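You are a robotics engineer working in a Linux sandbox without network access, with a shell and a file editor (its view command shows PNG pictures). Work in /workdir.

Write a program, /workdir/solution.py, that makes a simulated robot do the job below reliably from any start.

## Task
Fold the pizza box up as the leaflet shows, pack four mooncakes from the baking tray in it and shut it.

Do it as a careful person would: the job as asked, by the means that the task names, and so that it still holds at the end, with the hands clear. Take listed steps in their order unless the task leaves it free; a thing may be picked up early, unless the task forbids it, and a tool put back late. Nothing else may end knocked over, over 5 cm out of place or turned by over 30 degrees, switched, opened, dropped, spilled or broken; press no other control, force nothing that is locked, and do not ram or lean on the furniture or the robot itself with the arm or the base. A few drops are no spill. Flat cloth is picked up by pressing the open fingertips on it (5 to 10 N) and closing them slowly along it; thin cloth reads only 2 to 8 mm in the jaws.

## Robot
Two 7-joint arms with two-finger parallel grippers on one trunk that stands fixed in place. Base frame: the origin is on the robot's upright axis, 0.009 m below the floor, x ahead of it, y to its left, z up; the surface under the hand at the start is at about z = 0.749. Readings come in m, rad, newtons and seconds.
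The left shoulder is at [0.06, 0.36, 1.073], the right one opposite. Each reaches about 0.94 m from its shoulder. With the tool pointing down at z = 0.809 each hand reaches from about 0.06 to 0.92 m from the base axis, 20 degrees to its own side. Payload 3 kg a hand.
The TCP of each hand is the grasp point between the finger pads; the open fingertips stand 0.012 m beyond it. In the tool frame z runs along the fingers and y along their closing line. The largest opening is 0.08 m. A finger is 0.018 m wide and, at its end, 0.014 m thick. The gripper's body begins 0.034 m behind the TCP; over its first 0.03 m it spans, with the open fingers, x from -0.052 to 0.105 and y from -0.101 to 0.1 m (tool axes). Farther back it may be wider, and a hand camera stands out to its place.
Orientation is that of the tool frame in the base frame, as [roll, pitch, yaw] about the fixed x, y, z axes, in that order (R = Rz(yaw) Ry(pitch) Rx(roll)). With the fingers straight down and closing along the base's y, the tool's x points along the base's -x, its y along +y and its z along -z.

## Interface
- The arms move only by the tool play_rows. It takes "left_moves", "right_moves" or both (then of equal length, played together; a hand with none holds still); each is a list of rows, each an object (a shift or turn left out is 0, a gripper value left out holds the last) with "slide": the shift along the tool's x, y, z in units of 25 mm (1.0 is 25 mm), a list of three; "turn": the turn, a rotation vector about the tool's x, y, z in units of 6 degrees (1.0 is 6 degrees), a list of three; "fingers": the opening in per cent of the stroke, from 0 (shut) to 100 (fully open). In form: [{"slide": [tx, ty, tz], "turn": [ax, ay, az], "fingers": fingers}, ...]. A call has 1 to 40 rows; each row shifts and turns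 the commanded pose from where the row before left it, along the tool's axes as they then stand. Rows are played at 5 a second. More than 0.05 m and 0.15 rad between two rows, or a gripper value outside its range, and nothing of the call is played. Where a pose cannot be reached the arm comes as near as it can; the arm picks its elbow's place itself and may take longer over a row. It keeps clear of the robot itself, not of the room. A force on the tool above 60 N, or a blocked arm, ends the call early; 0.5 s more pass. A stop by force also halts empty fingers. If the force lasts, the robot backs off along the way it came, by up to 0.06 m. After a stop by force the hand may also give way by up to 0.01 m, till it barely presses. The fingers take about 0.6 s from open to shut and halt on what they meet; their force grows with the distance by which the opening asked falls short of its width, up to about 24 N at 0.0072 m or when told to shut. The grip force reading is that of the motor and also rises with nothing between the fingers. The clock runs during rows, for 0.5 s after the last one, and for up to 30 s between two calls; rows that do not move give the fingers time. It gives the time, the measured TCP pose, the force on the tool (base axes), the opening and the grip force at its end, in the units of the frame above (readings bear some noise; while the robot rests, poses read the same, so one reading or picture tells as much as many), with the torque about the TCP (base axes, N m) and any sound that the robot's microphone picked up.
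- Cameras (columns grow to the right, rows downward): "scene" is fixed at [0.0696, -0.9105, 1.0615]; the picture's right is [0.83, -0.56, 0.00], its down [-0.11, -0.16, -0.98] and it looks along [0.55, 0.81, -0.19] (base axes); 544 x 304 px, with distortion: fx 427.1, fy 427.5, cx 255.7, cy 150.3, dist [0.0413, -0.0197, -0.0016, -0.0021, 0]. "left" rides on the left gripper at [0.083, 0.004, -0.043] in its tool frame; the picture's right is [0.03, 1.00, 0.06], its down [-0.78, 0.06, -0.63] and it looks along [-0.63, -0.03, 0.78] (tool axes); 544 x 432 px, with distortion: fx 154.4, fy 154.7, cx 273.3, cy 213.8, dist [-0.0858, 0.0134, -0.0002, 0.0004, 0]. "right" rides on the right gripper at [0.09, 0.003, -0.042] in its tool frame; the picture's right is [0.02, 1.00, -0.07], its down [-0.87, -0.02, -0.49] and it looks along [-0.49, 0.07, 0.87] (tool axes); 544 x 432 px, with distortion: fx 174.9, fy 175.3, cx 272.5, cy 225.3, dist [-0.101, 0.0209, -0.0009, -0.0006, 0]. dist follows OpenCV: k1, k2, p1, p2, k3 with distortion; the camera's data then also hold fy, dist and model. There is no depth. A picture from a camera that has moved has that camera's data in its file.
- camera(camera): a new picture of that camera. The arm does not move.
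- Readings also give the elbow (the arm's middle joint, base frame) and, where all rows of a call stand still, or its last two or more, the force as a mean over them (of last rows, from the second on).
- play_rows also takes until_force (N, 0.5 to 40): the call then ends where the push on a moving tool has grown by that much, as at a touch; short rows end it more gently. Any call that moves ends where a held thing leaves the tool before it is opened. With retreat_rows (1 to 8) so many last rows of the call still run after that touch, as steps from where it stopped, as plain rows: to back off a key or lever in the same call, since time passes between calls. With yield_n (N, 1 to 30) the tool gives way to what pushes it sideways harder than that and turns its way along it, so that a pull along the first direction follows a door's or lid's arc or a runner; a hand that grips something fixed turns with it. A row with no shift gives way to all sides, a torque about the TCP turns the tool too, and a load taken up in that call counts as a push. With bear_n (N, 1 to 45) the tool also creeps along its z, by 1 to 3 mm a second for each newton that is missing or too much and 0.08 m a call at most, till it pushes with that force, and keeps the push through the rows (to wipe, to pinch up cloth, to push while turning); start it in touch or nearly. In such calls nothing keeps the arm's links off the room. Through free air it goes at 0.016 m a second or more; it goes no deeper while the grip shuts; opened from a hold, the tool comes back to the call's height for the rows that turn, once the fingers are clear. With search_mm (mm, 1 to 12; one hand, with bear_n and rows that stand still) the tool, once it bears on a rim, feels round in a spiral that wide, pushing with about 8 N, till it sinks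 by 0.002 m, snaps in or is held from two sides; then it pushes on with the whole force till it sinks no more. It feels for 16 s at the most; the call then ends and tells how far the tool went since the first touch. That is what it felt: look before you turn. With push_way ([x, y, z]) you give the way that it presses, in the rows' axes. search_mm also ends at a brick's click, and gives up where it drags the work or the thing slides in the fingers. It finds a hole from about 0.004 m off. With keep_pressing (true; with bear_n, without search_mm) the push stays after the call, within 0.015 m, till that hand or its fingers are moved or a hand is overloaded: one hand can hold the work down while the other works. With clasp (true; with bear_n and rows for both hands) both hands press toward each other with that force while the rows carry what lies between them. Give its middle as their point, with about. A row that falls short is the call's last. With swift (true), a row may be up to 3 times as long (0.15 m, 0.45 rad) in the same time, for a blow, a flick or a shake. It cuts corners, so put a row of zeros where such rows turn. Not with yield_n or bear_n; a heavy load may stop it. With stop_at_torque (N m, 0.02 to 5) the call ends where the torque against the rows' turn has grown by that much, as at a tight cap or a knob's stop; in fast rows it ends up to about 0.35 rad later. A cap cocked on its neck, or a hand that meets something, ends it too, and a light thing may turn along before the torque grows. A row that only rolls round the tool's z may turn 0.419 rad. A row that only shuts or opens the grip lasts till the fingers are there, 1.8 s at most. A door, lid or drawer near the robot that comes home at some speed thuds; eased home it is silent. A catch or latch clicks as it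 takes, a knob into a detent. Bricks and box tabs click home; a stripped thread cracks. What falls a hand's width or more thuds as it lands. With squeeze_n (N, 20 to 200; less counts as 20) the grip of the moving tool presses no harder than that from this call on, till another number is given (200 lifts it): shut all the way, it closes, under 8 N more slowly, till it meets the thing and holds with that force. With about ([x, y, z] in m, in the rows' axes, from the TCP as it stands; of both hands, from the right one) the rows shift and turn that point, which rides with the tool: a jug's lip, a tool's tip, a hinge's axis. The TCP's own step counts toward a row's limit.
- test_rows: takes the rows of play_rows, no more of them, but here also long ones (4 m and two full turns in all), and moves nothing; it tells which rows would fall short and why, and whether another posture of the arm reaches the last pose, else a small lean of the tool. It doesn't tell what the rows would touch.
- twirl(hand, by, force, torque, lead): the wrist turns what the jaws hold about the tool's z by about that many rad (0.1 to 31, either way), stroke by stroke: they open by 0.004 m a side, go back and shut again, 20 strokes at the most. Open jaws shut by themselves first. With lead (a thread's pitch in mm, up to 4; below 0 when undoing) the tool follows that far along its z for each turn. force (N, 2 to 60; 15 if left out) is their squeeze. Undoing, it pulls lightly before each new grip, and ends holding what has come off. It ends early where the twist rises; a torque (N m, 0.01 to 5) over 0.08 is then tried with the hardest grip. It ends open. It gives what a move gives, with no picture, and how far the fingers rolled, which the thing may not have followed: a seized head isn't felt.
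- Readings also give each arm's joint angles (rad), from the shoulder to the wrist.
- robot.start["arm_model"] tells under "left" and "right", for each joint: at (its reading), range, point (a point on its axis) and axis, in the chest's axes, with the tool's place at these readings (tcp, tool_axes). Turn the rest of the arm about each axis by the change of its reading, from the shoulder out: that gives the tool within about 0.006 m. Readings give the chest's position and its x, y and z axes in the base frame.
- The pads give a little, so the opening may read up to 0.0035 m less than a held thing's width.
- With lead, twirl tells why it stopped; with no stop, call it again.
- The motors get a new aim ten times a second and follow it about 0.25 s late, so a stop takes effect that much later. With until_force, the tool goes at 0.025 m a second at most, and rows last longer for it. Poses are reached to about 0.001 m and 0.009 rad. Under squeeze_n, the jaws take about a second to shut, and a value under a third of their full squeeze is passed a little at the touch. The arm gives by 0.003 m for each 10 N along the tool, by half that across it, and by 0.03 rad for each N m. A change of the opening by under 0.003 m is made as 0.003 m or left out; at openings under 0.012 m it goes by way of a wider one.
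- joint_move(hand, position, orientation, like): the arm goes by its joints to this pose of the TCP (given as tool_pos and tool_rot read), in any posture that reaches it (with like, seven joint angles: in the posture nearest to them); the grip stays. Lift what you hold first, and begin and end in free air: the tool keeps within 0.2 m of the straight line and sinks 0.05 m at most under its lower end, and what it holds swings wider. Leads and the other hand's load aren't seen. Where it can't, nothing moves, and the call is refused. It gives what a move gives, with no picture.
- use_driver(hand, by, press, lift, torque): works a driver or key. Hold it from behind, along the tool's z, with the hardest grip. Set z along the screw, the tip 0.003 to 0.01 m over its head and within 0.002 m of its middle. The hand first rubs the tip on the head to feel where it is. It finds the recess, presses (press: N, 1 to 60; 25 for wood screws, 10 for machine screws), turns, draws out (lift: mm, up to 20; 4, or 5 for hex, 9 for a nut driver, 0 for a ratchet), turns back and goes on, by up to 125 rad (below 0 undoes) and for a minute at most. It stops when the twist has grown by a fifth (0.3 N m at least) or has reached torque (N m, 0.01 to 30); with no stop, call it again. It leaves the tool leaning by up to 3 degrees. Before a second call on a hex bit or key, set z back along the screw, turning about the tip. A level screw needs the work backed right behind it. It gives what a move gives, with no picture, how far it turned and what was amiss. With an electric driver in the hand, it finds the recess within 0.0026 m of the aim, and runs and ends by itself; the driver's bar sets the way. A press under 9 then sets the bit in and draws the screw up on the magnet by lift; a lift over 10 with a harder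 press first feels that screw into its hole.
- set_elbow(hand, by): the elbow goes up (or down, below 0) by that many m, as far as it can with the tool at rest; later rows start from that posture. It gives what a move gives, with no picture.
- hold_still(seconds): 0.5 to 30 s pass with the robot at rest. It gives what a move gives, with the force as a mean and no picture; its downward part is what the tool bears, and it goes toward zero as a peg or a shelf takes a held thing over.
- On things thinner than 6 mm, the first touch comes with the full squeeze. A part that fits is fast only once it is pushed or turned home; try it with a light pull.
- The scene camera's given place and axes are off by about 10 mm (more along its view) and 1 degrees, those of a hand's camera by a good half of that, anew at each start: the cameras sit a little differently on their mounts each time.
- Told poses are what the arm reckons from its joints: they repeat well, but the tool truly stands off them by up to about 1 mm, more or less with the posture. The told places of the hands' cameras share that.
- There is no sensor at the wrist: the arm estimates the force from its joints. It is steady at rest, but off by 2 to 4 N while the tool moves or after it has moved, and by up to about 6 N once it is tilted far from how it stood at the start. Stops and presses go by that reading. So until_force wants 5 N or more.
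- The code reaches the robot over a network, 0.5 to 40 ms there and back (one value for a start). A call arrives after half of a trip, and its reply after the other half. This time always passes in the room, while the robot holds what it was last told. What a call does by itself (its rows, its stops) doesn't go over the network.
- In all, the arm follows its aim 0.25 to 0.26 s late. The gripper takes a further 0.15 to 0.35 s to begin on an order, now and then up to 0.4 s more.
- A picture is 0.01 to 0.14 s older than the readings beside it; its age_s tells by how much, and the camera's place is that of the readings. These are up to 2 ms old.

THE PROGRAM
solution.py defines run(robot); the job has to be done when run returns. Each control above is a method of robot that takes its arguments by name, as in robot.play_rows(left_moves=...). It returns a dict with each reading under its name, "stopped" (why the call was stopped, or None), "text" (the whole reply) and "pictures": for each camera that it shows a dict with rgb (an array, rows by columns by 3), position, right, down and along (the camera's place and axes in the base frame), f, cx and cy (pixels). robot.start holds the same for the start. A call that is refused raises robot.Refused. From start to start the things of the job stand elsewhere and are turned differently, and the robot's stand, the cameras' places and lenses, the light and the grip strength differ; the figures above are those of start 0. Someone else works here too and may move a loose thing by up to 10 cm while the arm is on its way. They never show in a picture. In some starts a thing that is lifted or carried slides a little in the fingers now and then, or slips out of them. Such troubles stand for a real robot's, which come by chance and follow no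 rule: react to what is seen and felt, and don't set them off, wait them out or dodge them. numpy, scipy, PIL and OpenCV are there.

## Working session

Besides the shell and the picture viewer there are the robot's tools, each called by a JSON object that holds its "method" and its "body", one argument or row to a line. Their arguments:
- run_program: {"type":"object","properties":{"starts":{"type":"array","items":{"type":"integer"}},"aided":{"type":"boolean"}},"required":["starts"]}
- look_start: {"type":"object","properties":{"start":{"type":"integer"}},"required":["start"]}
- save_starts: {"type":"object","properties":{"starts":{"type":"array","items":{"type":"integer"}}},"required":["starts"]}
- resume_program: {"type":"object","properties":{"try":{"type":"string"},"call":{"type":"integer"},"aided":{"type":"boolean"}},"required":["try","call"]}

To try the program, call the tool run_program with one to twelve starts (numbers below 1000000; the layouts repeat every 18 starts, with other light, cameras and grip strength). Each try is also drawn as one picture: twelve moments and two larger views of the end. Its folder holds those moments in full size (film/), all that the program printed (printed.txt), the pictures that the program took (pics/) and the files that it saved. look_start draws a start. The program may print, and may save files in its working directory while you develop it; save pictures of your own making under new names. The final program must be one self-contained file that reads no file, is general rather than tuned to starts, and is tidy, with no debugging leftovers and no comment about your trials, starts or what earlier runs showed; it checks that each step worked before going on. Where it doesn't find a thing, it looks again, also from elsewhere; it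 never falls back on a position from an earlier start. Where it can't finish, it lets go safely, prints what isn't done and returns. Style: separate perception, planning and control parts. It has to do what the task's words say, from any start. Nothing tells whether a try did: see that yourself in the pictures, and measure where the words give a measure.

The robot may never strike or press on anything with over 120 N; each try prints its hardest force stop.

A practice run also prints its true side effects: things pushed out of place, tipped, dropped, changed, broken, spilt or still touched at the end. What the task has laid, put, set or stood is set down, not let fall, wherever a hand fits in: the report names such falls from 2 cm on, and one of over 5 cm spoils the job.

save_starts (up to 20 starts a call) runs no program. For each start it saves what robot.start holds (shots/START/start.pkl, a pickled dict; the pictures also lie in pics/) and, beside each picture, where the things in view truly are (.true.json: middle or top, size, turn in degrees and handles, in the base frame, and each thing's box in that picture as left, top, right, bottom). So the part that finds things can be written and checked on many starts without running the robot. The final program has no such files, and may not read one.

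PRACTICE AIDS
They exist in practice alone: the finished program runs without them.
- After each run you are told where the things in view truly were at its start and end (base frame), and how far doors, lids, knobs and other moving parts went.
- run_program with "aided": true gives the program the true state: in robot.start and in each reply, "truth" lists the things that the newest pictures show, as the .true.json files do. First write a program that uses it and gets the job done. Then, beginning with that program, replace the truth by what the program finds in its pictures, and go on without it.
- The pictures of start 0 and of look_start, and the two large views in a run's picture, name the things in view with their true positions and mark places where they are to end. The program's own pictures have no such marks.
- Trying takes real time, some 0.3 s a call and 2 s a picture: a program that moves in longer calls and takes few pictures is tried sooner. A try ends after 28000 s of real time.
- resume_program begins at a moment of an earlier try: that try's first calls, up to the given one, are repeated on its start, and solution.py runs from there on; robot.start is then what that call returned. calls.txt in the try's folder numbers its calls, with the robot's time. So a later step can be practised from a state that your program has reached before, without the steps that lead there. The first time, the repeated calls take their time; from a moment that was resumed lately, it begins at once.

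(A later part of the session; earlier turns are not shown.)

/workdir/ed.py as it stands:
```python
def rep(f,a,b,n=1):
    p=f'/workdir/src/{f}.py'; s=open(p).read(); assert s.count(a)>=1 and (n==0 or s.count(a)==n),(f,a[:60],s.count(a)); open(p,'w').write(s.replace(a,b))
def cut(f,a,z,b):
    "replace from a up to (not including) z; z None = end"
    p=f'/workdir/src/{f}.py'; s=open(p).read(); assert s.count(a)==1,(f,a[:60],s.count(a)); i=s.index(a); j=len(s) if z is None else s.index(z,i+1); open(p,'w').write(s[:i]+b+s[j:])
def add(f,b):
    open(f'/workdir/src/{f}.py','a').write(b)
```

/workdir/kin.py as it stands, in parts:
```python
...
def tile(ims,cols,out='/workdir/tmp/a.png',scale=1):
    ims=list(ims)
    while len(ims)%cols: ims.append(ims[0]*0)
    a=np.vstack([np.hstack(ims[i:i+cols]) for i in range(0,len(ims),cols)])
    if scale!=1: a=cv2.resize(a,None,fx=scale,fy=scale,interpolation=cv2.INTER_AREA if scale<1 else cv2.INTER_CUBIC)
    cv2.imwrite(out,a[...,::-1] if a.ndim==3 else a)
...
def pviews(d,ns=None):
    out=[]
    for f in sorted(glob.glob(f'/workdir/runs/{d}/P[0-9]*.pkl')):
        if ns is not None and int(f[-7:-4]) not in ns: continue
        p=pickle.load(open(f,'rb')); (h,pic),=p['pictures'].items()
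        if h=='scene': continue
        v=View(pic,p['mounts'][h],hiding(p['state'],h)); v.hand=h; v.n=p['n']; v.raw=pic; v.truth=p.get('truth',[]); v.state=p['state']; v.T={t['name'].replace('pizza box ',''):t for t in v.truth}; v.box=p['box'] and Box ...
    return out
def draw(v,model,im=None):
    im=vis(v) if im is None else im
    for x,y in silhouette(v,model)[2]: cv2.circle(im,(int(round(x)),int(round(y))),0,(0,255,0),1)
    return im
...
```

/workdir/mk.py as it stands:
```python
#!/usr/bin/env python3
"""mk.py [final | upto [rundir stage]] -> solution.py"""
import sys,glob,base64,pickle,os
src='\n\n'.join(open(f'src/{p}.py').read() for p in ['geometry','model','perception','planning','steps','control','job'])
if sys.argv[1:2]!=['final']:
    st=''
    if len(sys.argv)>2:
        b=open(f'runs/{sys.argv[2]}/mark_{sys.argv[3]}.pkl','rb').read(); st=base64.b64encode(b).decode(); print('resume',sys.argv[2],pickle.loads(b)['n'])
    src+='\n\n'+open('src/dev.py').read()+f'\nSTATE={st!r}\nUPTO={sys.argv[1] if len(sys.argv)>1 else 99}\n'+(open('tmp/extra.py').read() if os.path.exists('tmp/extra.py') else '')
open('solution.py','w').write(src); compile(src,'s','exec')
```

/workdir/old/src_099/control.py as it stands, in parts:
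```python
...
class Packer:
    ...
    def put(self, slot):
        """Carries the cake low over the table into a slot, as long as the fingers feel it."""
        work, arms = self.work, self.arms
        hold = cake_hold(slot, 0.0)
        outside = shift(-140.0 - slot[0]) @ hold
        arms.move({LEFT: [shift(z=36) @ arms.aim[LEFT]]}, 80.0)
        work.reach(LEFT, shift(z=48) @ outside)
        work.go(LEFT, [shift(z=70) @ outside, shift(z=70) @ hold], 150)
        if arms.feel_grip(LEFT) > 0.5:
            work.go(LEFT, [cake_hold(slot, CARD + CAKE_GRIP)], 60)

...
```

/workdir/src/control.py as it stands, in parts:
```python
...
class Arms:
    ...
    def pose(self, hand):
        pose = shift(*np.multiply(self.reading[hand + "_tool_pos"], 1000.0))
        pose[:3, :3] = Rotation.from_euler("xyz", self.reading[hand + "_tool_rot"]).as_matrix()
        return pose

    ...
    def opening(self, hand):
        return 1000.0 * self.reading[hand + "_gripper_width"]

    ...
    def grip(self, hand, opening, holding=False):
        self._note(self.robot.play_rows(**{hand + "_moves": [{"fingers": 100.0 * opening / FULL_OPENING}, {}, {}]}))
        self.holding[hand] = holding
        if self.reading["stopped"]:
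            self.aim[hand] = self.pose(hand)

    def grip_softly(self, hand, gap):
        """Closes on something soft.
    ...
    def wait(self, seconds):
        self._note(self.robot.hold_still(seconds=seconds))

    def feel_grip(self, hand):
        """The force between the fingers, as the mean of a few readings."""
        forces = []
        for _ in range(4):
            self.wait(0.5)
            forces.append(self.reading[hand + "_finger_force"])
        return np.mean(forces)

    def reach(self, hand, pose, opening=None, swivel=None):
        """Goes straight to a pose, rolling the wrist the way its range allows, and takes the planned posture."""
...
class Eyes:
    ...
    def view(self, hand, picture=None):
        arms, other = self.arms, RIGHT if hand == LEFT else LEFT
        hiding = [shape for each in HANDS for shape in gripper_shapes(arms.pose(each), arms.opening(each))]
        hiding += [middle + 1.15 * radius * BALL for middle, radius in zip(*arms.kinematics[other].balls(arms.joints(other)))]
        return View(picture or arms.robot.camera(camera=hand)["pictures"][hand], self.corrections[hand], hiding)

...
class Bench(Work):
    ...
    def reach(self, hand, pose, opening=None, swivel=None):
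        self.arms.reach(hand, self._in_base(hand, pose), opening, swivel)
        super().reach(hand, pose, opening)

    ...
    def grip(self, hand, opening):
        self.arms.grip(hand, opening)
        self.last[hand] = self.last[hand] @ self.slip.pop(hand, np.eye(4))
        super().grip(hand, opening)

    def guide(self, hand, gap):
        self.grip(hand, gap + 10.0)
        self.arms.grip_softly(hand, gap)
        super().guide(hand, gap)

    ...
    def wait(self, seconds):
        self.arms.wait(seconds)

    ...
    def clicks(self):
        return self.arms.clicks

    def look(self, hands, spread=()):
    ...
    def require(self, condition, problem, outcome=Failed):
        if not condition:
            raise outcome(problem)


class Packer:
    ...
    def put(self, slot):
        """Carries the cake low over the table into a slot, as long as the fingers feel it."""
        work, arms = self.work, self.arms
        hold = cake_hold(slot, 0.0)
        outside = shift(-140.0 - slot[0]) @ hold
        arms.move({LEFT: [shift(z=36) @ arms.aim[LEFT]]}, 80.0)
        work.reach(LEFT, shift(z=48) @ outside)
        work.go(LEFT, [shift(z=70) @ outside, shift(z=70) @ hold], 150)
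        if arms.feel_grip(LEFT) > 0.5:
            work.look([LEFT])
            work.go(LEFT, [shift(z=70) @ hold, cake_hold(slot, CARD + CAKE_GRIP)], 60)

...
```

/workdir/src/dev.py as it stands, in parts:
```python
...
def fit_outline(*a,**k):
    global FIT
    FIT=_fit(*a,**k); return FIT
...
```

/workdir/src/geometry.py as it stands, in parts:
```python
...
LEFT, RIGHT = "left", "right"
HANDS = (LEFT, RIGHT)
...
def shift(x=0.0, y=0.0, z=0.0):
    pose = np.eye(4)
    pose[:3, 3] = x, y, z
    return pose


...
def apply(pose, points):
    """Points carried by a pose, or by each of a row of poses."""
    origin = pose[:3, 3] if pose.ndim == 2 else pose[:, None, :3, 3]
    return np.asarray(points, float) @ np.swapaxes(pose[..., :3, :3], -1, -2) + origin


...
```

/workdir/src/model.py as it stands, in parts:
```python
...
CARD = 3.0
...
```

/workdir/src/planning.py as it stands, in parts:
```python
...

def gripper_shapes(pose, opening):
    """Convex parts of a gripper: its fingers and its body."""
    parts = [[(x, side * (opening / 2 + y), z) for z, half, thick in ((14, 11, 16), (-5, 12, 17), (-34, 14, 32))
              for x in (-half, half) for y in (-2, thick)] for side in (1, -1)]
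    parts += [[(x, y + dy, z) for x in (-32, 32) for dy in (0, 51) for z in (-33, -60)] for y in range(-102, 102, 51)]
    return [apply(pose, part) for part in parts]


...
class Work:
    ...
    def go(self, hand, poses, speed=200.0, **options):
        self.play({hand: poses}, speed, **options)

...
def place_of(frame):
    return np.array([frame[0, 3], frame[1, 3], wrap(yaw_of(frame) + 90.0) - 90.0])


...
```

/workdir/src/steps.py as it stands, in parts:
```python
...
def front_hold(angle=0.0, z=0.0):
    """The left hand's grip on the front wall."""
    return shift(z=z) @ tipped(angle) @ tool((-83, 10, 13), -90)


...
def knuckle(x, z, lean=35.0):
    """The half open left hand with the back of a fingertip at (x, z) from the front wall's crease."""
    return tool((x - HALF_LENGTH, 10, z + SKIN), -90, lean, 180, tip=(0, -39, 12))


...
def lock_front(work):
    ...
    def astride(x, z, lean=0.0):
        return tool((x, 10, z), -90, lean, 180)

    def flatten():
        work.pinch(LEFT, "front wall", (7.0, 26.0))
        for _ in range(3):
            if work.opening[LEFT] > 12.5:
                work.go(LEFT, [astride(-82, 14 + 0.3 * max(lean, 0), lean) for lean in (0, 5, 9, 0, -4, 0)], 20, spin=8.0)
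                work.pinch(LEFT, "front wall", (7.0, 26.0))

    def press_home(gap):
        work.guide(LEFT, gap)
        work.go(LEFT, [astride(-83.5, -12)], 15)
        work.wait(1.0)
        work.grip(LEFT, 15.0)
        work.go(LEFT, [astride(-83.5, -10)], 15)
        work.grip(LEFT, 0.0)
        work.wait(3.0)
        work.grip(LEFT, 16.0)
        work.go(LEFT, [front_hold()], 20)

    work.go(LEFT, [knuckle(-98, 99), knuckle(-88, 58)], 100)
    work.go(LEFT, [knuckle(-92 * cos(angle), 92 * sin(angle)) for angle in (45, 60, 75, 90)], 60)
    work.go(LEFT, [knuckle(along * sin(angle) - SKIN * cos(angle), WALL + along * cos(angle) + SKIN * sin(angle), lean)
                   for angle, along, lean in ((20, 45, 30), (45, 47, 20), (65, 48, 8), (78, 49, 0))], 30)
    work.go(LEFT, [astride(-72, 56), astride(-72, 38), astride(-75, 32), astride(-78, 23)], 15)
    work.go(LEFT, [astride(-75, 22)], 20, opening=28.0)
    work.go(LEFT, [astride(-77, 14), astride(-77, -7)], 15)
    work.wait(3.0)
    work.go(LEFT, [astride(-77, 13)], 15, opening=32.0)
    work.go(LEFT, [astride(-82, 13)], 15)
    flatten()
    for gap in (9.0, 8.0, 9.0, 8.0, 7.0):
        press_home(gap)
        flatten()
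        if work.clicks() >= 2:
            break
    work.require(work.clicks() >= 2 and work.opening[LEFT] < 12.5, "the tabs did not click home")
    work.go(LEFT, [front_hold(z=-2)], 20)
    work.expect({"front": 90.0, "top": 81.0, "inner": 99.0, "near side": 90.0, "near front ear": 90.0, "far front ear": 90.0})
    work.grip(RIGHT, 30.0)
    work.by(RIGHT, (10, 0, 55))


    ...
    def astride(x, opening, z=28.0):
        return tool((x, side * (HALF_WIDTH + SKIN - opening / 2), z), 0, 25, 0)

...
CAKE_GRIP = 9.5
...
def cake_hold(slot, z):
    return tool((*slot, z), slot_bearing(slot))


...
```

```bash
cd /workdir && cat > tmp/q.py <<'EOF'
from ed import *
rep('control','''        self.grip(hand, gap + 10.0)
        self.arms.grip_softly(hand, gap)
        super().guide(hand, gap)''','''        for slack in (0.0, 1.0, 3.0):
            self.grip(hand, gap + 10.0)
            self.arms.grip_softly(hand, gap + slack)
            if self.arms.feel_grip(hand) < 15.0:
                break
        super().guide(hand, gap)''')
cut('steps','    def press_home(gap):','    work.go(LEFT, [knuckle(-98, 99), knuckle(-88','''    def press_home():
        work.guide(LEFT, 9.0)
        work.go(LEFT, [astride(-83.5, -12)], 15)
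        work.wait(1.0)
        clicked = work.clicks() >= 2
        work.grip(LEFT, 15.0)
        work.go(LEFT, [astride(-83.5, -10)], 15)
        work.grip(LEFT, 0.0)
        work.wait(3.0)
        work.grip(LEFT, 16.0)
        work.go(LEFT, [front_hold()], 20)
        flatten()
        return clicked and work.opening[LEFT] < 12.5

''')
cut('steps','    for gap in (9.0, 8.0','    work.go(LEFT, [front_hold(z=-2)], 20)','''    work.require(any(press_home() for _ in range(5)), "the tabs did not click home")
''')
EOF
./q tmp/q.py && ./mk.py && sed -n '/^def lock_front/,/^def fold_back_ear/p' src/steps.py; grep -h "LOOK" runs/101*/log.txt | awk '$3<0.75' | head; grep -h -A1 "w4[0-9]\.[0-9]/" runs/101*/log.txt | grep LOOK | cut -c1-40 | paste - - - -
```

```text
def lock_front(work):
    """Rolls the inner wall over the ears, squeezes it flat and presses its tabs home with the palm."""
    def astride(x, z, lean=0.0):
        return tool((x, 10, z), -90, lean, 180)

    def flatten():
        work.pinch(LEFT, "front wall", (7.0, 26.0))
        for _ in range(3):
            if work.opening[LEFT] > 12.5:
                work.go(LEFT, [astride(-82, 14 + 0.3 * max(lean, 0), lean) for lean in (0, 5, 9, 0, -4, 0)], 20, spin=8.0)
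                work.pinch(LEFT, "front wall", (7.0, 26.0))

    def press_home():
        work.guide(LEFT, 9.0)
        work.go(LEFT, [astride(-83.5, -12)], 15)
        work.wait(1.0)
        clicked = work.clicks() >= 2
        work.grip(LEFT, 15.0)
        work.go(LEFT, [astride(-83.5, -10)], 15)
        work.grip(LEFT, 0.0)
        work.wait(3.0)
        work.grip(LEFT, 16.0)
        work.go(LEFT, [front_hold()], 20)
        flatten()
        return clicked and work.opening[LEFT] < 12.5

    work.go(LEFT, [knuckle(-98, 99), knuckle(-88, 58)], 100)
    work.go(LEFT, [knuckle(-92 * cos(angle), 92 * sin(angle)) for angle in (45, 60, 75, 90)], 60)
    work.go(LEFT, [knuckle(along * sin(angle) - SKIN * cos(angle), WALL + along * cos(angle) + SKIN * sin(angle), lean)
                   for angle, along, lean in ((20, 45, 30), (45, 47, 20), (65, 48, 8), (78, 49, 0))], 30)
    work.go(LEFT, [astride(-72, 56), astride(-72, 38), astride(-75, 32), astride(-78, 23)], 15)
    work.go(LEFT, [astride(-75, 22)], 20, opening=28.0)
    work.go(LEFT, [astride(-77, 14), astride(-77, -7)], 15)
    work.wait(3.0)
    work.go(LEFT, [astride(-77, 13)], 15, opening=32.0)
    work.go(LEFT, [astride(-82, 13)], 15)
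    flatten()
    work.require(any(press_home() for _ in range(5)), "the tabs did not click home")
    work.go(LEFT, [front_hold(z=-2)], 20)
    work.expect({"front": 90.0, "top": 81.0, "inner": 99.0, "near side": 90.0, "near front ear": 90.0, "far front ear": 90.0})
    work.grip(RIGHT, 30.0)
    work.by(RIGHT, (10, 0, 55))


def fold_back_ear(work, side):
321 LOOK 0.74 #1,0,1 y-0
350 LOOK 0.72 #0,-2,1 y-0
364 LOOK 0.64 #2,-1,1 y0
335 LOOK 0.72 #2,-0,1 y-0
367 LOOK 0.66 #1,-1,1 y-0
344 LOOK 0.65 #2,-0,1 y-1
377 LOOK 0.62 #1,-2,1 y-0
311 LOOK 0.63 #1,1,1 y0
343 LOOK 0.61 #2,0,1 y-1
311 LOOK 0.76 #2,-1,1 y1	368 LOOK 0.75 #1,-2,1 y1	399 LOOK 0.93 #1,-1,1 y1	429 LOOK 0.96 #1,-1,1 y0
321 LOOK 0.74 #1,0,1 y-0	350 LOOK 0.72 #0,-2,1 y-0	379 LOOK 0.96 #1,0,1 y-0	409 LOOK 0.96 #1,-1,1 y-0
329 LOOK 0.77 #2,-1,1 y0	364 LOOK 0.64 #2,-1,1 y0	393 LOOK 0.96 #1,-1,1 y0	421 LOOK 0.96 #1,-0,1 y0
335 LOOK 0.72 #2,-0,1 y-0	367 LOOK 0.66 #1,-1,1 y-0	404 LOOK 0.92 #1,0,1 y-0	433 LOOK 0.96 #0,-0,1 y-0
344 LOOK 0.65 #2,-0,1 y-1	377 LOOK 0.62 #1,-2,1 y-0	408 LOOK 0.82 #-0,2,1 y-1	439 LOOK 0.99 #1,-1,1 y-1
311 LOOK 0.63 #1,1,1 y0	343 LOOK 0.61 #2,0,1 y-1	379 LOOK 0.97 #-1,2,1 y-0	409 LOOK 0.95 #1,2,1 y-0
```

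```bash
cd /workdir && cat > tmp/q.py <<'EOF'
from kin import *
ims=[]
for d,ns in (('101_start65',[311,368]),('101_start67',[329,364]),('101_start69',[344,377]),('101_start70',[311,343])):
    for v in pviews(d,ns):
        o=[]
        for sp in ({},{'back':6},{'back':6,'lid':4},{'back':6,'lid':4,'z':1.5}):
            b,sh=fit_outline([v],v.box,dict(x=3,y=3,yaw=1.5,**sp)); o.append('%.2f %s'%(sh,(place_of(b.frame)-place_of(v.box.frame)).round(1)))
        print(d,v.n,*o)
        if d[-2:]=='70': ims.append(draw(v,b))
tile(ims,2)
EOF
./q tmp/q.py
```

```text
101_start65 311 0.76 [-0.4  0.6  0. ] 0.78 [-0.4  0.5  0.1] 0.78 [-0.4  0.5  0.1] 0.76 [-0.3  0.4  0.1]
101_start65 368 0.75 [0.2 0.3 0.1] 0.76 [0.2 0.3 0. ] 0.74 [0.2 0.2 0.1] 0.79 [0.3 0.4 0. ]
101_start67 329 0.77 [-0.4  0.5  0. ] 0.76 [-0.2  0.4  0.2] 0.76 [-0.2  0.4  0.2] 0.77 [-0.6  0.1  0.2]
101_start69 344 0.65 [-0.4  1.1  0.1] 0.65 [-0.4  1.1  0.1] 0.65 [-0.4  1.1  0.1] 0.81 [-0.1  0.3  0.1]
101_start69 377 0.62 [ 0.8 -0.4 -0.2] 0.62 [ 0.9 -0.4 -0.2] 0.62 [ 0.9 -0.4 -0.2] 0.85 [-0.  -0.8 -0.1]
101_start70 311 0.63 [ 0.1  0.4 -0.2] 0.63 [ 0.1  0.4 -0.2] 0.64 [ 0.1  0.4 -0.2] 0.65 [ 0.1 -0.  -0.1]
101_start70 343 0.61 [0.6 1.6 0.4] 0.69 [0.6 1.6 0.5] 0.68 [0.6 1.6 0.5] 0.77 [0.4 0.9 0.2]
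```

View /workdir/tmp/a.png

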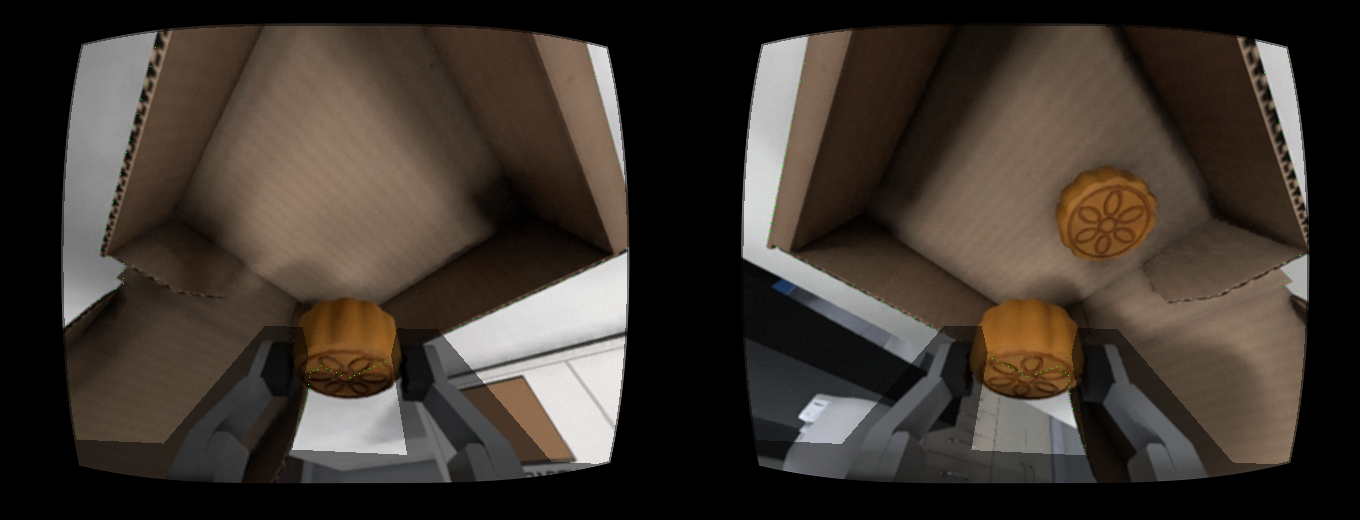

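```bash
cd /workdir && cat > tmp/q.py <<'EOF'
from ed import *
rep('control','''        work.reach(LEFT, shift(z=48) @ outside)
''','''        work.reach(LEFT, shift(z=48) @ outside)
        work.look([LEFT], {"back": 3.0})
''')
rep('control','''            work.look([LEFT])
            work.go(LEFT, [shift(z=70) @ hold, cake_hold(slot, CARD + CAKE_GRIP)], 60)''','''            work.go(LEFT, [cake_hold(slot, CARD + CAKE_GRIP)], 60)''')
rep('planning','''def gripper_shapes(pose, opening):
    """Convex parts of a gripper: its fingers and its body."""''','''def gripper_shapes(pose, opening, holding=False):
    """Convex parts of a gripper: its fingers, its body and what it holds."""''')
rep('planning','''    return [apply(pose, part) for part in parts]''','''    if holding:
        parts.append([(x * opening / 2, y * opening / 2, z) for x in (-1, 1) for y in (-1, 1) for z in (-5, 25)])
    return [apply(pose, part) for part in parts]''')
rep('control','''        hiding = [shape for each in HANDS for shape in gripper_shapes(arms.pose(each), arms.opening(each))]''','''        hiding = [shape for each in HANDS
                  for shape in gripper_shapes(arms.pose(each), arms.opening(each), arms.holding[each])]''')
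EOF
./q tmp/q.py && ./mk.py
```

```text
(no output)
```

{"method": "run_program", "body": {
  "starts": [71,72,73,74,75,76],
  "aided": true
}}

```text
start 71: the program ran to its end; ended at 786 s after 471 calls; force stops 0; side effects: none; picture: runs/102_start71/film.png
truly, at the start (base frame, m): pizza box middle [0.475, -0.211, 0.733], turned 158.0 degrees; mooncake middle [0.517, 0.1, 0.747], turned 127.0 degrees; pizza box inside top [0.475, -0.212, 0.735], turned 158.0 degrees; mooncake middle [0.599, 0.137, 0.747], turned 167.0 degrees; mooncake middle [0.475, 0.16, 0.747], turned -22.0 degrees; mooncake middle [0.553, 0.19, 0.747], turned 155.0 degrees; pizza box left side middle [0.573, -0.25, 0.733], turned to 0.0 degrees (shut 90.0, open 0.0); pizza box back wall middle [0.434, -0.314, 0.733], turned to -0.0 degrees (shut 90.0, open 0.0); pizza box front wall middle [0.517, -0.108, 0.733], turned to -0.0 degrees (shut 90.0, open 0.0); pizza box left back ear middle [0.532, -0.352, 0.733], turned to 0.0 degrees (shut 90.0, open 0.0); pizza box left front ear middle [0.615, -0.146, 0.733], turned to -0.0 degrees (shut 90.0, open 0.0); baking tray middle [0.529, 0.162, 0.738], turned -67.0 degrees; pizza box wall top middle [0.527, -0.083, 0.733], turned to -0.0 degrees (shut 90.0, open 0.0); pizza box right side middle [0.377, -0.171, 0.733], turned to 0.0 degrees (shut 90.0, open 0.0); blue tray middle [0.536, 0.511, 0.752], turned -89.0 degrees; pizza box inner wall middle [0.537, -0.058, 0.733], turned to 0.0 degrees (shut 90.0, open 0.0)
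truly, at the end (base frame, m): pizza box middle [0.5, -0.222, 0.733], turned -173.0 degrees; pizza box inside top [0.5, -0.224, 0.735], turned -173.0 degrees; pizza box wall top middle [0.489, -0.139, 0.782], turned to 84.7 degrees (shut 90.0, open 0.0); pizza box lid middle [0.501, -0.229, 0.782], turned to 91.8 degrees (shut 90.0, open 0.0); pizza box lid flap middle [0.49, -0.147, 0.762], turned to 87.9 degrees (shut 90.0, open 0.0); pizza box right lid wing middle [0.426, -0.235, 0.763], turned to 94.7 degrees (shut 90.0, open 0.0); pizza box inner wall middle [0.49, -0.143, 0.758], turned to 94.4 degrees (shut 90.0, open 0.0); pizza box right side middle [0.42, -0.233, 0.757], turned to 91.4 degrees (shut 90.0, open 0.0); pizza box front wall middle [0.489, -0.136, 0.757], turned to 89.4 degrees (shut 90.0, open 0.0); pizza box back wall middle [0.512, -0.309, 0.757], turned to 87.9 degrees (shut 90.0, open 0.0); pizza box right back ear middle [0.458, -0.312, 0.756], turned to 89.5 degrees (shut 90.0, open 0.0); pizza box left lid wing middle [0.575, -0.216, 0.763], turned to 94.6 degrees (shut 90.0, open 0.0); pizza box left side middle [0.581, -0.212, 0.757], turned to 89.1 degrees (shut 90.0, open 0.0); baking tray middle [0.529, 0.162, 0.738], turned -67.0 degrees; box leaflet middle [0.865, -0.121, 0.864], turned -88.0 degrees
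truly, parts that move: pizza box left side turns from 90 (shut) to 0 (open) degrees: 0 at the start, 0 to 96.6 on the way, 89.1 at the end; pizza box back wall turns from 90 (shut) to 0 (open) degrees: -0 at the start, -0.8 to 90.5 on the way, 87.9 at the end; pizza box front wall turns from 90 (shut) to 0 (open) degrees: -0 at the start, -0 to 90.8 on the way, 89.4 at the end; pizza box left back ear turns from 90 (shut) to 0 (open) degrees: 0 at the start, 0 to 156.9 on the way, 89.4 at the end; pizza box left front ear turns from 90 (shut) to 0 (open) degrees: -0 at the start, -0 to 137.7 on the way, 89.6 at the end; pizza box wall top turns from 90 (shut) to 0 (open) degrees: -0 at the start, -0 to 90.8 on the way, 84.7 at the end; pizza box right side turns from 90 (shut) to 0 (open) degrees: 0 at the start, 0 to 139.1 on the way, 91.4 at the end; pizza box inner wall turns from 90 (shut) to 0 (open) degrees: 0 at the start, 0 to 127.2 on the way, 94.4 at the end
done 471 LOOK 1.00 #-1,1,1 y-0 BW=87(88) LID=93(92)

start 72: the program ran to its end; ended at 788 s after 474 calls; force stops 0; side effects: none; picture: runs/102_start72/film.png
truly, at the start (base frame, m): pizza box middle [0.562, -0.139, 0.75], turned -159.0 degrees; mooncake middle [0.57, 0.201, 0.764], turned 138.0 degrees; pizza box inside top [0.562, -0.141, 0.752], turned -159.0 degrees; mooncake middle [0.432, 0.214, 0.764], turned 69.0 degrees; mooncake middle [0.504, 0.127, 0.764], turned -104.0 degrees; mooncake middle [0.47, 0.26, 0.764], turned -56.0 degrees; pizza box right side middle [0.463, -0.176, 0.75], turned to 0.0 degrees (shut 90.0, open 0.0); pizza box front wall middle [0.523, -0.035, 0.75], turned to -0.0 degrees (shut 90.0, open 0.0); pizza box right front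 ear middle [0.423, -0.071, 0.75], turned to -0.0 degrees (shut 90.0, open 0.0); pizza box wall top middle [0.513, -0.01, 0.75], turned to -0.0 degrees (shut 90.0, open 0.0); pizza box inner wall middle [0.504, 0.015, 0.75], turned to 0.0 degrees (shut 90.0, open 0.0); pizza box back wall middle [0.601, -0.243, 0.75], turned to -0.0 degrees (shut 90.0, open 0.0); pizza box left side middle [0.661, -0.102, 0.75], turned to 0.0 degrees (shut 90.0, open 0.0); pizza box right back ear middle [0.502, -0.279, 0.75], turned to 0.0 degrees (shut 90.0, open 0.0); pizza box left front ear middle [0.621, 0.003, 0.75], turned to -0.0 degrees (shut 90.0, open 0.0); pizza box left back ear middle [0.699, -0.205, 0.75], turned to 0.0 degrees (shut 90.0, open 0.0)
truly, at the end (base frame, m): pizza box wall top middle [0.505, -0.132, 0.798], turned to 90.4 degrees (shut 90.0, open 0.0); pizza box lid middle [0.526, -0.219, 0.796], turned to 94.0 degrees (shut 90.0, open 0.0); pizza box right lid wing middle [0.451, -0.234, 0.777], turned to 94.5 degrees (shut 90.0, open 0.0); pizza box inner wall middle [0.506, -0.135, 0.775], turned to 88.8 degrees (shut 90.0, open 0.0); pizza box right side middle [0.445, -0.232, 0.775], turned to 90.4 degrees (shut 90.0, open 0.0); pizza box lid flap middle [0.507, -0.139, 0.773], turned to 85.7 degrees (shut 90.0, open 0.0); pizza box front wall middle [0.504, -0.128, 0.775], turned to 89.4 degrees (shut 90.0, open 0.0); pizza box back wall middle [0.544, -0.298, 0.775], turned to 87.9 degrees (shut 90.0, open 0.0); pizza box left side middle [0.604, -0.194, 0.775], turned to 89.5 degrees (shut 90.0, open 0.0); box leaflet middle [0.809, -0.042, 0.882], turned -80.0 degrees; baking tray middle [0.503, 0.195, 0.755], turned 46.0 degrees
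truly, parts that move: pizza box right side turns from 90 (shut) to 0 (open) degrees: 0 at the start, 0 to 138.9 on the way, 90.4 at the end; pizza box front wall turns from 90 (shut) to 0 (open) degrees: -0 at the start, -0 to 90.7 on the way, 89.4 at the end; pizza box right front ear turns from 90 (shut) to 0 (open) degrees: -0 at the start, -6.4 to 140 on the way, 89.6 at the end; pizza box wall top turns from 90 (shut) to 0 (open) degrees: -0 at the start, -0 to 97.4 on the way, 90.4 at the end; pizza box inner wall turns from 90 (shut) to 0 (open) degrees: 0 at the start, 0 to 106.7 on the way, 88.8 at the end; pizza box back wall turns from 90 (shut) to 0 (open) degrees: -0 at the start, -0.4 to 90.5 on the way, 87.9 at the end; pizza box left side turns from 90 (shut) to 0 (open) degrees: 0 at the start, 0 to 99.4 on the way, 89.5 at the end; pizza box right back ear turns from 90 (shut) to 0 (open) degrees: 0 at the start, -6.6 to 157.6 on the way, 89.5 at the end
done 474 LOOK 1.00 #1,-1,1 y-0 BW=87(88) LID=93(94)

start 73: the program ran to its end; ended at 771 s after 452 calls; force stops 0; side effects: none; picture: runs/102_start73/film.png
truly, at the start (base frame, m): pizza box middle [0.492, -0.052, 0.736], turned -160.0 degrees; mooncake middle [0.471, 0.386, 0.75], turned -133.0 degrees; pizza box inside top [0.492, -0.053, 0.737], turned -160.0 degrees; mooncake middle [0.488, 0.298, 0.75], turned -169.0 degrees; mooncake middle [0.417, 0.323, 0.75], turned -78.0 degrees; mooncake middle [0.53, 0.36, 0.75], turned 72.0 degrees; pizza box front wall middle [0.454, 0.053, 0.736], turned to -0.0 degrees (shut 90.0, open 0.0); pizza box right side middle [0.392, -0.088, 0.736], turned to 0.0 degrees (shut 90.0, open 0.0); pizza box left side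 middle [0.591, -0.015, 0.736], turned to 0.0 degrees (shut 90.0, open 0.0); pizza box wall top middle [0.444, 0.078, 0.736], turned to -0.0 degrees (shut 90.0, open 0.0); pizza box back wall middle [0.53, -0.156, 0.736], turned to -0.0 degrees (shut 90.0, open 0.0); pizza box right front ear middle [0.354, 0.018, 0.736], turned to -0.0 degrees (shut 90.0, open 0.0); pizza box left front ear middle [0.552, 0.09, 0.736], turned to -0.0 degrees (shut 90.0, open 0.0); pizza box inner wall middle [0.435, 0.104, 0.736], turned to 0.0 degrees (shut 90.0, open 0.0); pizza box right back ear middle [0.43, -0.191, 0.736], turned to 0.0 degrees (shut 90.0, open 0.0); pizza box left back ear middle [0.628, -0.119, 0.736], turned to 0.0 degrees (shut 90.0, open 0.0)
truly, at the end (base frame, m): pizza box wall top middle [0.53, -0.073, 0.784], turned to 88.0 degrees (shut 90.0, open 0.0); pizza box lid middle [0.552, -0.161, 0.782], turned to 93.9 degrees (shut 90.0, open 0.0); pizza box right lid wing middle [0.478, -0.177, 0.763], turned to 93.7 degrees (shut 90.0, open 0.0); pizza box lid flap middle [0.532, -0.081, 0.76], turned to 85.8 degrees (shut 90.0, open 0.0); pizza box right side middle [0.471, -0.174, 0.76], turned to 90.8 degrees (shut 90.0, open 0.0); pizza box front wall middle [0.529, -0.07, 0.76], turned to 89.4 degrees (shut 90.0, open 0.0); pizza box back wall middle [0.571, -0.239, 0.76], turned to 87.5 degrees (shut 90.0, open 0.0); pizza box left lid wing middle [0.625, -0.14, 0.763], turned to 93.9 degrees (shut 90.0, open 0.0); pizza box left side middle [0.63, -0.135, 0.76], turned to 89.4 degrees (shut 90.0, open 0.0); box leaflet middle [0.793, 0.057, 0.867], turned -76.0 degrees
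truly, parts that move: pizza box front wall turns from 90 (shut) to 0 (open) degrees: -0 at the start, -0 to 90.7 on the way, 89.4 at the end; pizza box right side turns from 90 (shut) to 0 (open) degrees: 0 at the start, 0 to 139 on the way, 90.8 at the end; pizza box left side turns from 90 (shut) to 0 (open) degrees: 0 at the start, 0 to 98.5 on the way, 89.4 at the end; pizza box wall top turns from 90 (shut) to 0 (open) degrees: -0 at the start, -0 to 91.4 on the way, 88 at the end; pizza box back wall turns from 90 (shut) to 0 (open) degrees: -0 at the start, -0.5 to 90.5 on the way, 87.5 at the end; pizza box right front ear turns from 90 (shut) to 0 (open) degrees: -0 at the start, -6.1 to 137.3 on the way, 89.6 at the end; pizza box left front ear turns from 90 (shut) to 0 (open) degrees: -0 at the start, -0 to 139.1 on the way, 89.6 at the end; pizza box inner wall turns from 90 (shut) to 0 (open) degrees: 0 at the start, 0 to 111.8 on the way, 91.2 at the end
done 452 LOOK 1.00 #-0,1,1 y0 BW=86(88) LID=92(94)

start 74: the program ran to its end; ended at 701 s after 424 calls; force stops 0; side effects: none; picture: runs/102_start74/film.png
truly, at the start (base frame, m): pizza box middle [0.503, -0.211, 0.739], turned 164.0 degrees; mooncake middle [0.573, 0.108, 0.752], turned -115.0 degrees; pizza box inside top [0.503, -0.212, 0.74], turned 164.0 degrees; mooncake middle [0.708, 0.095, 0.752], turned -38.0 degrees; mooncake middle [0.632, 0.057, 0.752], turned -168.0 degrees; mooncake middle [0.631, 0.19, 0.752], turned 169.0 degrees; pizza box left side middle [0.605, -0.239, 0.739], turned to 0.0 degrees (shut 90.0, open 0.0); box leaflet middle [0.814, -0.306, 0.87], turned -85.0 degrees; pizza box left back ear middle [0.575, -0.345, 0.739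], turned to 0.0 degrees (shut 90.0, open 0.0); pizza box left front ear middle [0.635, -0.131, 0.739], turned to -0.0 degrees (shut 90.0, open 0.0); pizza box back wall middle [0.474, -0.317, 0.739], turned to -0.0 degrees (shut 90.0, open 0.0); pizza box front wall middle [0.533, -0.104, 0.739], turned to -0.0 degrees (shut 90.0, open 0.0); pizza box wall top middle [0.541, -0.078, 0.739], turned to -0.0 degrees (shut 90.0, open 0.0); pizza box inner wall middle [0.548, -0.052, 0.739], turned to 0.0 degrees (shut 90.0, open 0.0); pizza box left lid wing middle [0.536, -0.448, 0.739], turned to 0.0 degrees (shut 90.0, open 0.0); pizza box right side middle [0.402, -0.182, 0.739], turned to 0.0 degrees (shut 90.0, open 0.0)
truly, at the end (base frame, m): pizza box middle [0.479, -0.241, 0.739], turned -173.0 degrees; mooncake middle [0.512, -0.265, 0.751], turned -136.0 degrees; pizza box inside top [0.479, -0.242, 0.74], turned -173.0 degrees; mooncake middle [0.453, -0.274, 0.751], turned 83.0 degrees; mooncake middle [0.507, -0.207, 0.751], turned -146.0 degrees; mooncake middle [0.631, 0.19, 0.752], turned 169.0 degrees; baking tray middle [0.632, 0.104, 0.743], turned -142.0 degrees; pizza box lid flap middle [0.508, -0.487, 0.892], turned to 53.7 degrees (shut 90.0, open 0.0); pizza box left lid wing middle [0.575, -0.408, 0.838], turned to 94.7 degrees (shut 90.0, open 0.0); pizza box lid middle [0.501, -0.426, 0.821], turned to -0.1 degrees (shut 90.0, open 0.0); pizza box right lid wing middle [0.425, -0.426, 0.838], turned to 94.2 degrees (shut 90.0, open 0.0); pizza box wall top middle [0.469, -0.158, 0.787], turned to 89.7 degrees (shut 90.0, open 0.0); pizza box front wall middle [0.468, -0.155, 0.763], turned to 89.4 degrees (shut 90.0, open 0.0); pizza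 box inner wall middle [0.469, -0.162, 0.763], turned to 89.5 degrees (shut 90.0, open 0.0); pizza box left side middle [0.56, -0.231, 0.763], turned to 89.2 degrees (shut 90.0, open 0.0); pizza box back wall middle [0.491, -0.345, 0.754], turned to 39.6 degrees (shut 90.0, open 0.0)
truly, parts that move: pizza box left side turns from 90 (shut) to 0 (open) degrees: 0 at the start, 0 to 98.5 on the way, 89.2 at the end; pizza box left back ear turns from 90 (shut) to 0 (open) degrees: 0 at the start, 0 to 156.6 on the way, 89.1 at the end; pizza box left front ear turns from 90 (shut) to 0 (open) degrees: -0 at the start, -0 to 138 on the way, 89.6 at the end; pizza box back wall turns from 90 (shut) to 0 (open) degrees: -0 at the start, -0.4 to 40 on the way, 39.6 at the end; pizza box front wall turns from 90 (shut) to 0 (open) degrees: -0 at the start, -0 to 90.7 on the way, 89.4 at the end; pizza box wall top turns from 90 (shut) to 0 (open) degrees: -0 at the start, -0 to 96.4 on the way, 89.7 at the end; pizza box inner wall turns from 90 (shut) to 0 (open) degrees: 0 at the start, 0 to 98.5 on the way, 89.5 at the end; pizza box left lid wing turns from 90 (shut) to 0 (open) degrees: 0 at the start, 0 to 159.4 on the way, 94.7 at the end
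FAILED 12 pack the cakes no cake lay where it had been seen
419 l -411,201,110 e -0.5,-0.0,0.8 F -1,0,-0 w61 #2,-1,1 y0 t0 LBE89 RBE~87 BW40 LW95 RW94 FL54
420 l -327,234,148 e -1.1,0.7,1.0 F -3,-2,0 w80 #2,-1,1 y0 t0 LBE~89 RBE~87 BW~40 LW95 RW94 FL54
421 CAKES 0.76 D49.7 h17.8 [0.05, 0.05, 0.021] 4 scores 0.72 0.20 0.19 0.19 0.18 err 3.3

start 75: the program ran to its end; ended at 697 s after 403 calls; force stops 0; side effects: mooncake is still touched; picture: runs/102_start75/film.png
truly, at the start (base frame, m): pizza box middle [0.547, -0.152, 0.75], turned -174.0 degrees; mooncake middle [0.572, 0.393, 0.764], turned -102.0 degrees; pizza box inside top [0.547, -0.153, 0.751], turned -174.0 degrees; mooncake middle [0.516, 0.326, 0.764], turned 44.0 degrees; mooncake middle [0.444, 0.367, 0.764], turned -19.0 degrees; mooncake middle [0.51, 0.455, 0.764], turned -117.0 degrees; baking tray middle [0.497, 0.395, 0.755], turned -41.0 degrees; pizza box right front ear middle [0.43, -0.051, 0.75], turned to -0.0 degrees (shut 90.0, open 0.0); pizza box front wall middle [0.535, -0.042, 0.75], turned to -0.0 degrees (shut 90.0, open 0.0); pizza box wall top middle [0.532, -0.014, 0.75], turned to -0.0 degrees (shut 90.0, open 0.0); pizza box inner wall middle [0.529, 0.013, 0.75], turned to 0.0 degrees (shut 90.0, open 0.0); pizza box right side middle [0.442, -0.163, 0.75], turned to 0.0 degrees (shut 90.0, open 0.0); pizza box left front ear middle [0.64, -0.029, 0.75], turned to -0.0 degrees (shut 90.0, open 0.0); pizza box left side middle [0.652, -0.141, 0.75], turned to 0.0 degrees (shut 90.0, open 0.0); pizza box right back ear middle [0.453, -0.272, 0.75], turned to 0.0 degrees (shut 90.0, open 0.0); pizza box back wall middle [0.558, -0.262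, 0.75], turned to -0.0 degrees (shut 90.0, open 0.0)
truly, at the end (base frame, m): pizza box middle [0.566, -0.173, 0.75], turned -169.0 degrees; mooncake middle [0.601, -0.196, 0.762], turned -34.0 degrees; mooncake middle [0.542, -0.206, 0.762], turned 139.0 degrees; mooncake middle [0.568, -0.028, 0.798], turned 155.0 degrees; pizza box wall top middle [0.55, -0.091, 0.798], turned to 90.0 degrees (shut 90.0, open 0.0); pizza box front wall middle [0.549, -0.088, 0.774], turned to 89.4 degrees (shut 90.0, open 0.0); pizza box inner wall middle [0.551, -0.095, 0.774], turned to 89.1 degrees (shut 90.0, open 0.0); pizza box left side middle [0.646, -0.157, 0.774], turned to 89.2 degrees (shut 90.0, open 0.0); pizza box right side middle [0.487, -0.189, 0.774], turned to 91.0 degrees (shut 90.0, open 0.0); pizza box lid flap middle [0.614, -0.416, 0.904], turned to 52.7 degrees (shut 90.0, open 0.0); pizza box left back ear middle [0.636, -0.245, 0.774], turned to 87.5 degrees (shut 90.0, open 0.0); pizza box right back ear middle [0.529, -0.266, 0.773], turned to 87.5 degrees (shut 90.0, open 0.0); pizza box back wall middle [0.586, -0.276, 0.765], turned to 39.8 degrees (shut 90.0, open 0.0); box leaflet middle [0.843, -0.056, 0.881], turned -66.0 degrees; pizza box left lid wing middle [0.674, -0.332, 0.849], turned to 94.6 degrees (shut 90.0, open 0.0); pizza box lid middle [0.602, -0.356, 0.833], turned to -0.1 degrees (shut 90.0, open 0.0)
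truly, parts that move: pizza box right front ear turns from 90 (shut) to 0 (open) degrees: -0 at the start, -5.5 to 138.9 on the way, 89.6 at the end; pizza box front wall turns from 90 (shut) to 0 (open) degrees: -0 at the start, -0 to 90.7 on the way, 89.4 at the end; pizza box wall top turns from 90 (shut) to 0 (open) degrees: -0 at the start, -0 to 96.5 on the way, 90 at the end; pizza box inner wall turns from 90 (shut) to 0 (open) degrees: 0 at the start, 0 to 99.2 on the way, 89.1 at the end; pizza box right side turns from 90 (shut) to 0 (open) degrees: 0 at the start, 0 to 138.4 on the way, 91 at the end; pizza box left front ear turns from 90 (shut) to 0 (open) degrees: -0 at the start, -0 to 136.8 on the way, 89.6 at the end; pizza box left side turns from 90 (shut) to 0 (open) degrees: 0 at the start, 0 to 98.4 on the way, 89.2 at the end; pizza box right back ear turns from 90 (shut) to 0 (open) degrees: 0 at the start, -5.6 to 158.2 on the way, 87.5 at the end
FAILED 12 pack the cakes the box does not look as it should
398 l -140,30,108 e -0.2,-0.1,0.1 F -1,-0,-1 w47.7/2.9 #2,0,1 y-0 t0 LBE88 RBE88 BW~40 LW~95 RW~94 FL53
400 l -140,30,48 e 0.4,0.4,0.5 F 1,-0,-0 w47.7/2.6 #2,0,1 y-0 t0 LBE88 RBE88 BW~40 LW~95 RW~94 FL53
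400 LOOK 0.13 #2,0,1 y-0 BW=40(?)

start 76: the program ran to its end; ended at 743 s after 435 calls; force stops 0; side effects: none; picture: runs/102_start76/film.png
truly, at the start (base frame, m): pizza box middle [0.556, -0.194, 0.734], turned 116.0 degrees; mooncake middle [0.559, 0.111, 0.748], turned -72.0 degrees; pizza box inside top [0.555, -0.195, 0.736], turned 116.0 degrees; mooncake middle [0.64, 0.153, 0.748], turned -3.0 degrees; mooncake middle [0.58, 0.169, 0.748], turned -127.0 degrees; mooncake middle [0.645, 0.086, 0.748], turned -27.0 degrees; pizza box front wall middle [0.656, -0.146, 0.734], turned to -0.0 degrees (shut 90.0, open 0.0); box leaflet middle [0.837, -0.277, 0.866], turned -100.0 degrees; pizza box wall top middle [0.681, -0.134, 0.734], turned to 0.0 degrees (shut 90.0, open 0.0); baking tray middle [0.611, 0.132, 0.739], turned -15.0 degrees; pizza box left front ear middle [0.703, -0.241, 0.734], turned to -0.0 degrees (shut 90.0, open 0.0); pizza box left side middle [0.602, -0.289, 0.734], turned to -0.0 degrees (shut 90.0, open 0.0); pizza box inner wall middle [0.705, -0.123, 0.734], turned to 0.0 degrees (shut 90.0, open 0.0); pizza box right front ear middle [0.612, -0.05, 0.734], turned to 0.0 degrees (shut 90.0, open 0.0); pizza box right side middle [0.511, -0.099, 0.734], turned to 0.0 degrees (shut 90.0, open 0.0); pizza box back wall middle [0.456, -0.242, 0.734], turned to 0.0 degrees (shut 90.0, open 0.0)
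truly, at the end (base frame, m): pizza box wall top middle [0.482, -0.144, 0.782], turned to 89.9 degrees (shut 90.0, open 0.0); pizza box lid middle [0.487, -0.235, 0.779], turned to 94.5 degrees (shut 90.0, open 0.0); pizza box right lid wing middle [0.411, -0.237, 0.761], turned to 93.5 degrees (shut 90.0, open 0.0); pizza box right side middle [0.406, -0.232, 0.759], turned to 91.0 degrees (shut 90.0, open 0.0); pizza box inner wall middle [0.482, -0.148, 0.759], turned to 89.2 degrees (shut 90.0, open 0.0); pizza box lid flap middle [0.482, -0.153, 0.757], turned to 85.2 degrees (shut 90.0, open 0.0); pizza box front wall middle [0.482, -0.141, 0.759], turned to 89.4 degrees (shut 90.0, open 0.0); pizza box back wall middle [0.492, -0.315, 0.759], turned to 87.5 degrees (shut 90.0, open 0.0); pizza box left side middle [0.568, -0.223, 0.759], turned to 89.5 degrees (shut 90.0, open 0.0); box leaflet middle [0.837, -0.277, 0.866], turned -100.0 degrees; baking tray middle [0.611, 0.132, 0.739], turned -15.0 degrees
truly, parts that move: pizza box front wall turns from 90 (shut) to 0 (open) degrees: -0 at the start, -0 to 90.6 on the way, 89.4 at the end; pizza box wall top turns from 90 (shut) to 0 (open) degrees: 0 at the start, 0 to 97.5 on the way, 89.9 at the end; pizza box left front ear turns from 90 (shut) to 0 (open) degrees: -0 at the start, -0 to 140.6 on the way, 89.6 at the end; pizza box left side turns from 90 (shut) to 0 (open) degrees: -0 at the start, -0 to 98.9 on the way, 89.5 at the end; pizza box inner wall turns from 90 (shut) to 0 (open) degrees: 0 at the start, 0 to 109 on the way, 89.2 at the end; pizza box right front ear turns from 90 (shut) to 0 (open) degrees: 0 at the start, -5.8 to 136.6 on the way, 89.6 at the end; pizza box right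 side turns from 90 (shut) to 0 (open) degrees: 0 at the start, 0 to 138.6 on the way, 91 at the end; pizza box back wall turns from 90 (shut) to 0 (open) degrees: 0 at the start, -0.4 to 90.5 on the way, 87.5 at the end
done 435 LOOK 0.98 #0,-0,1 y-1 BW=87(88) LID=93(94)
```

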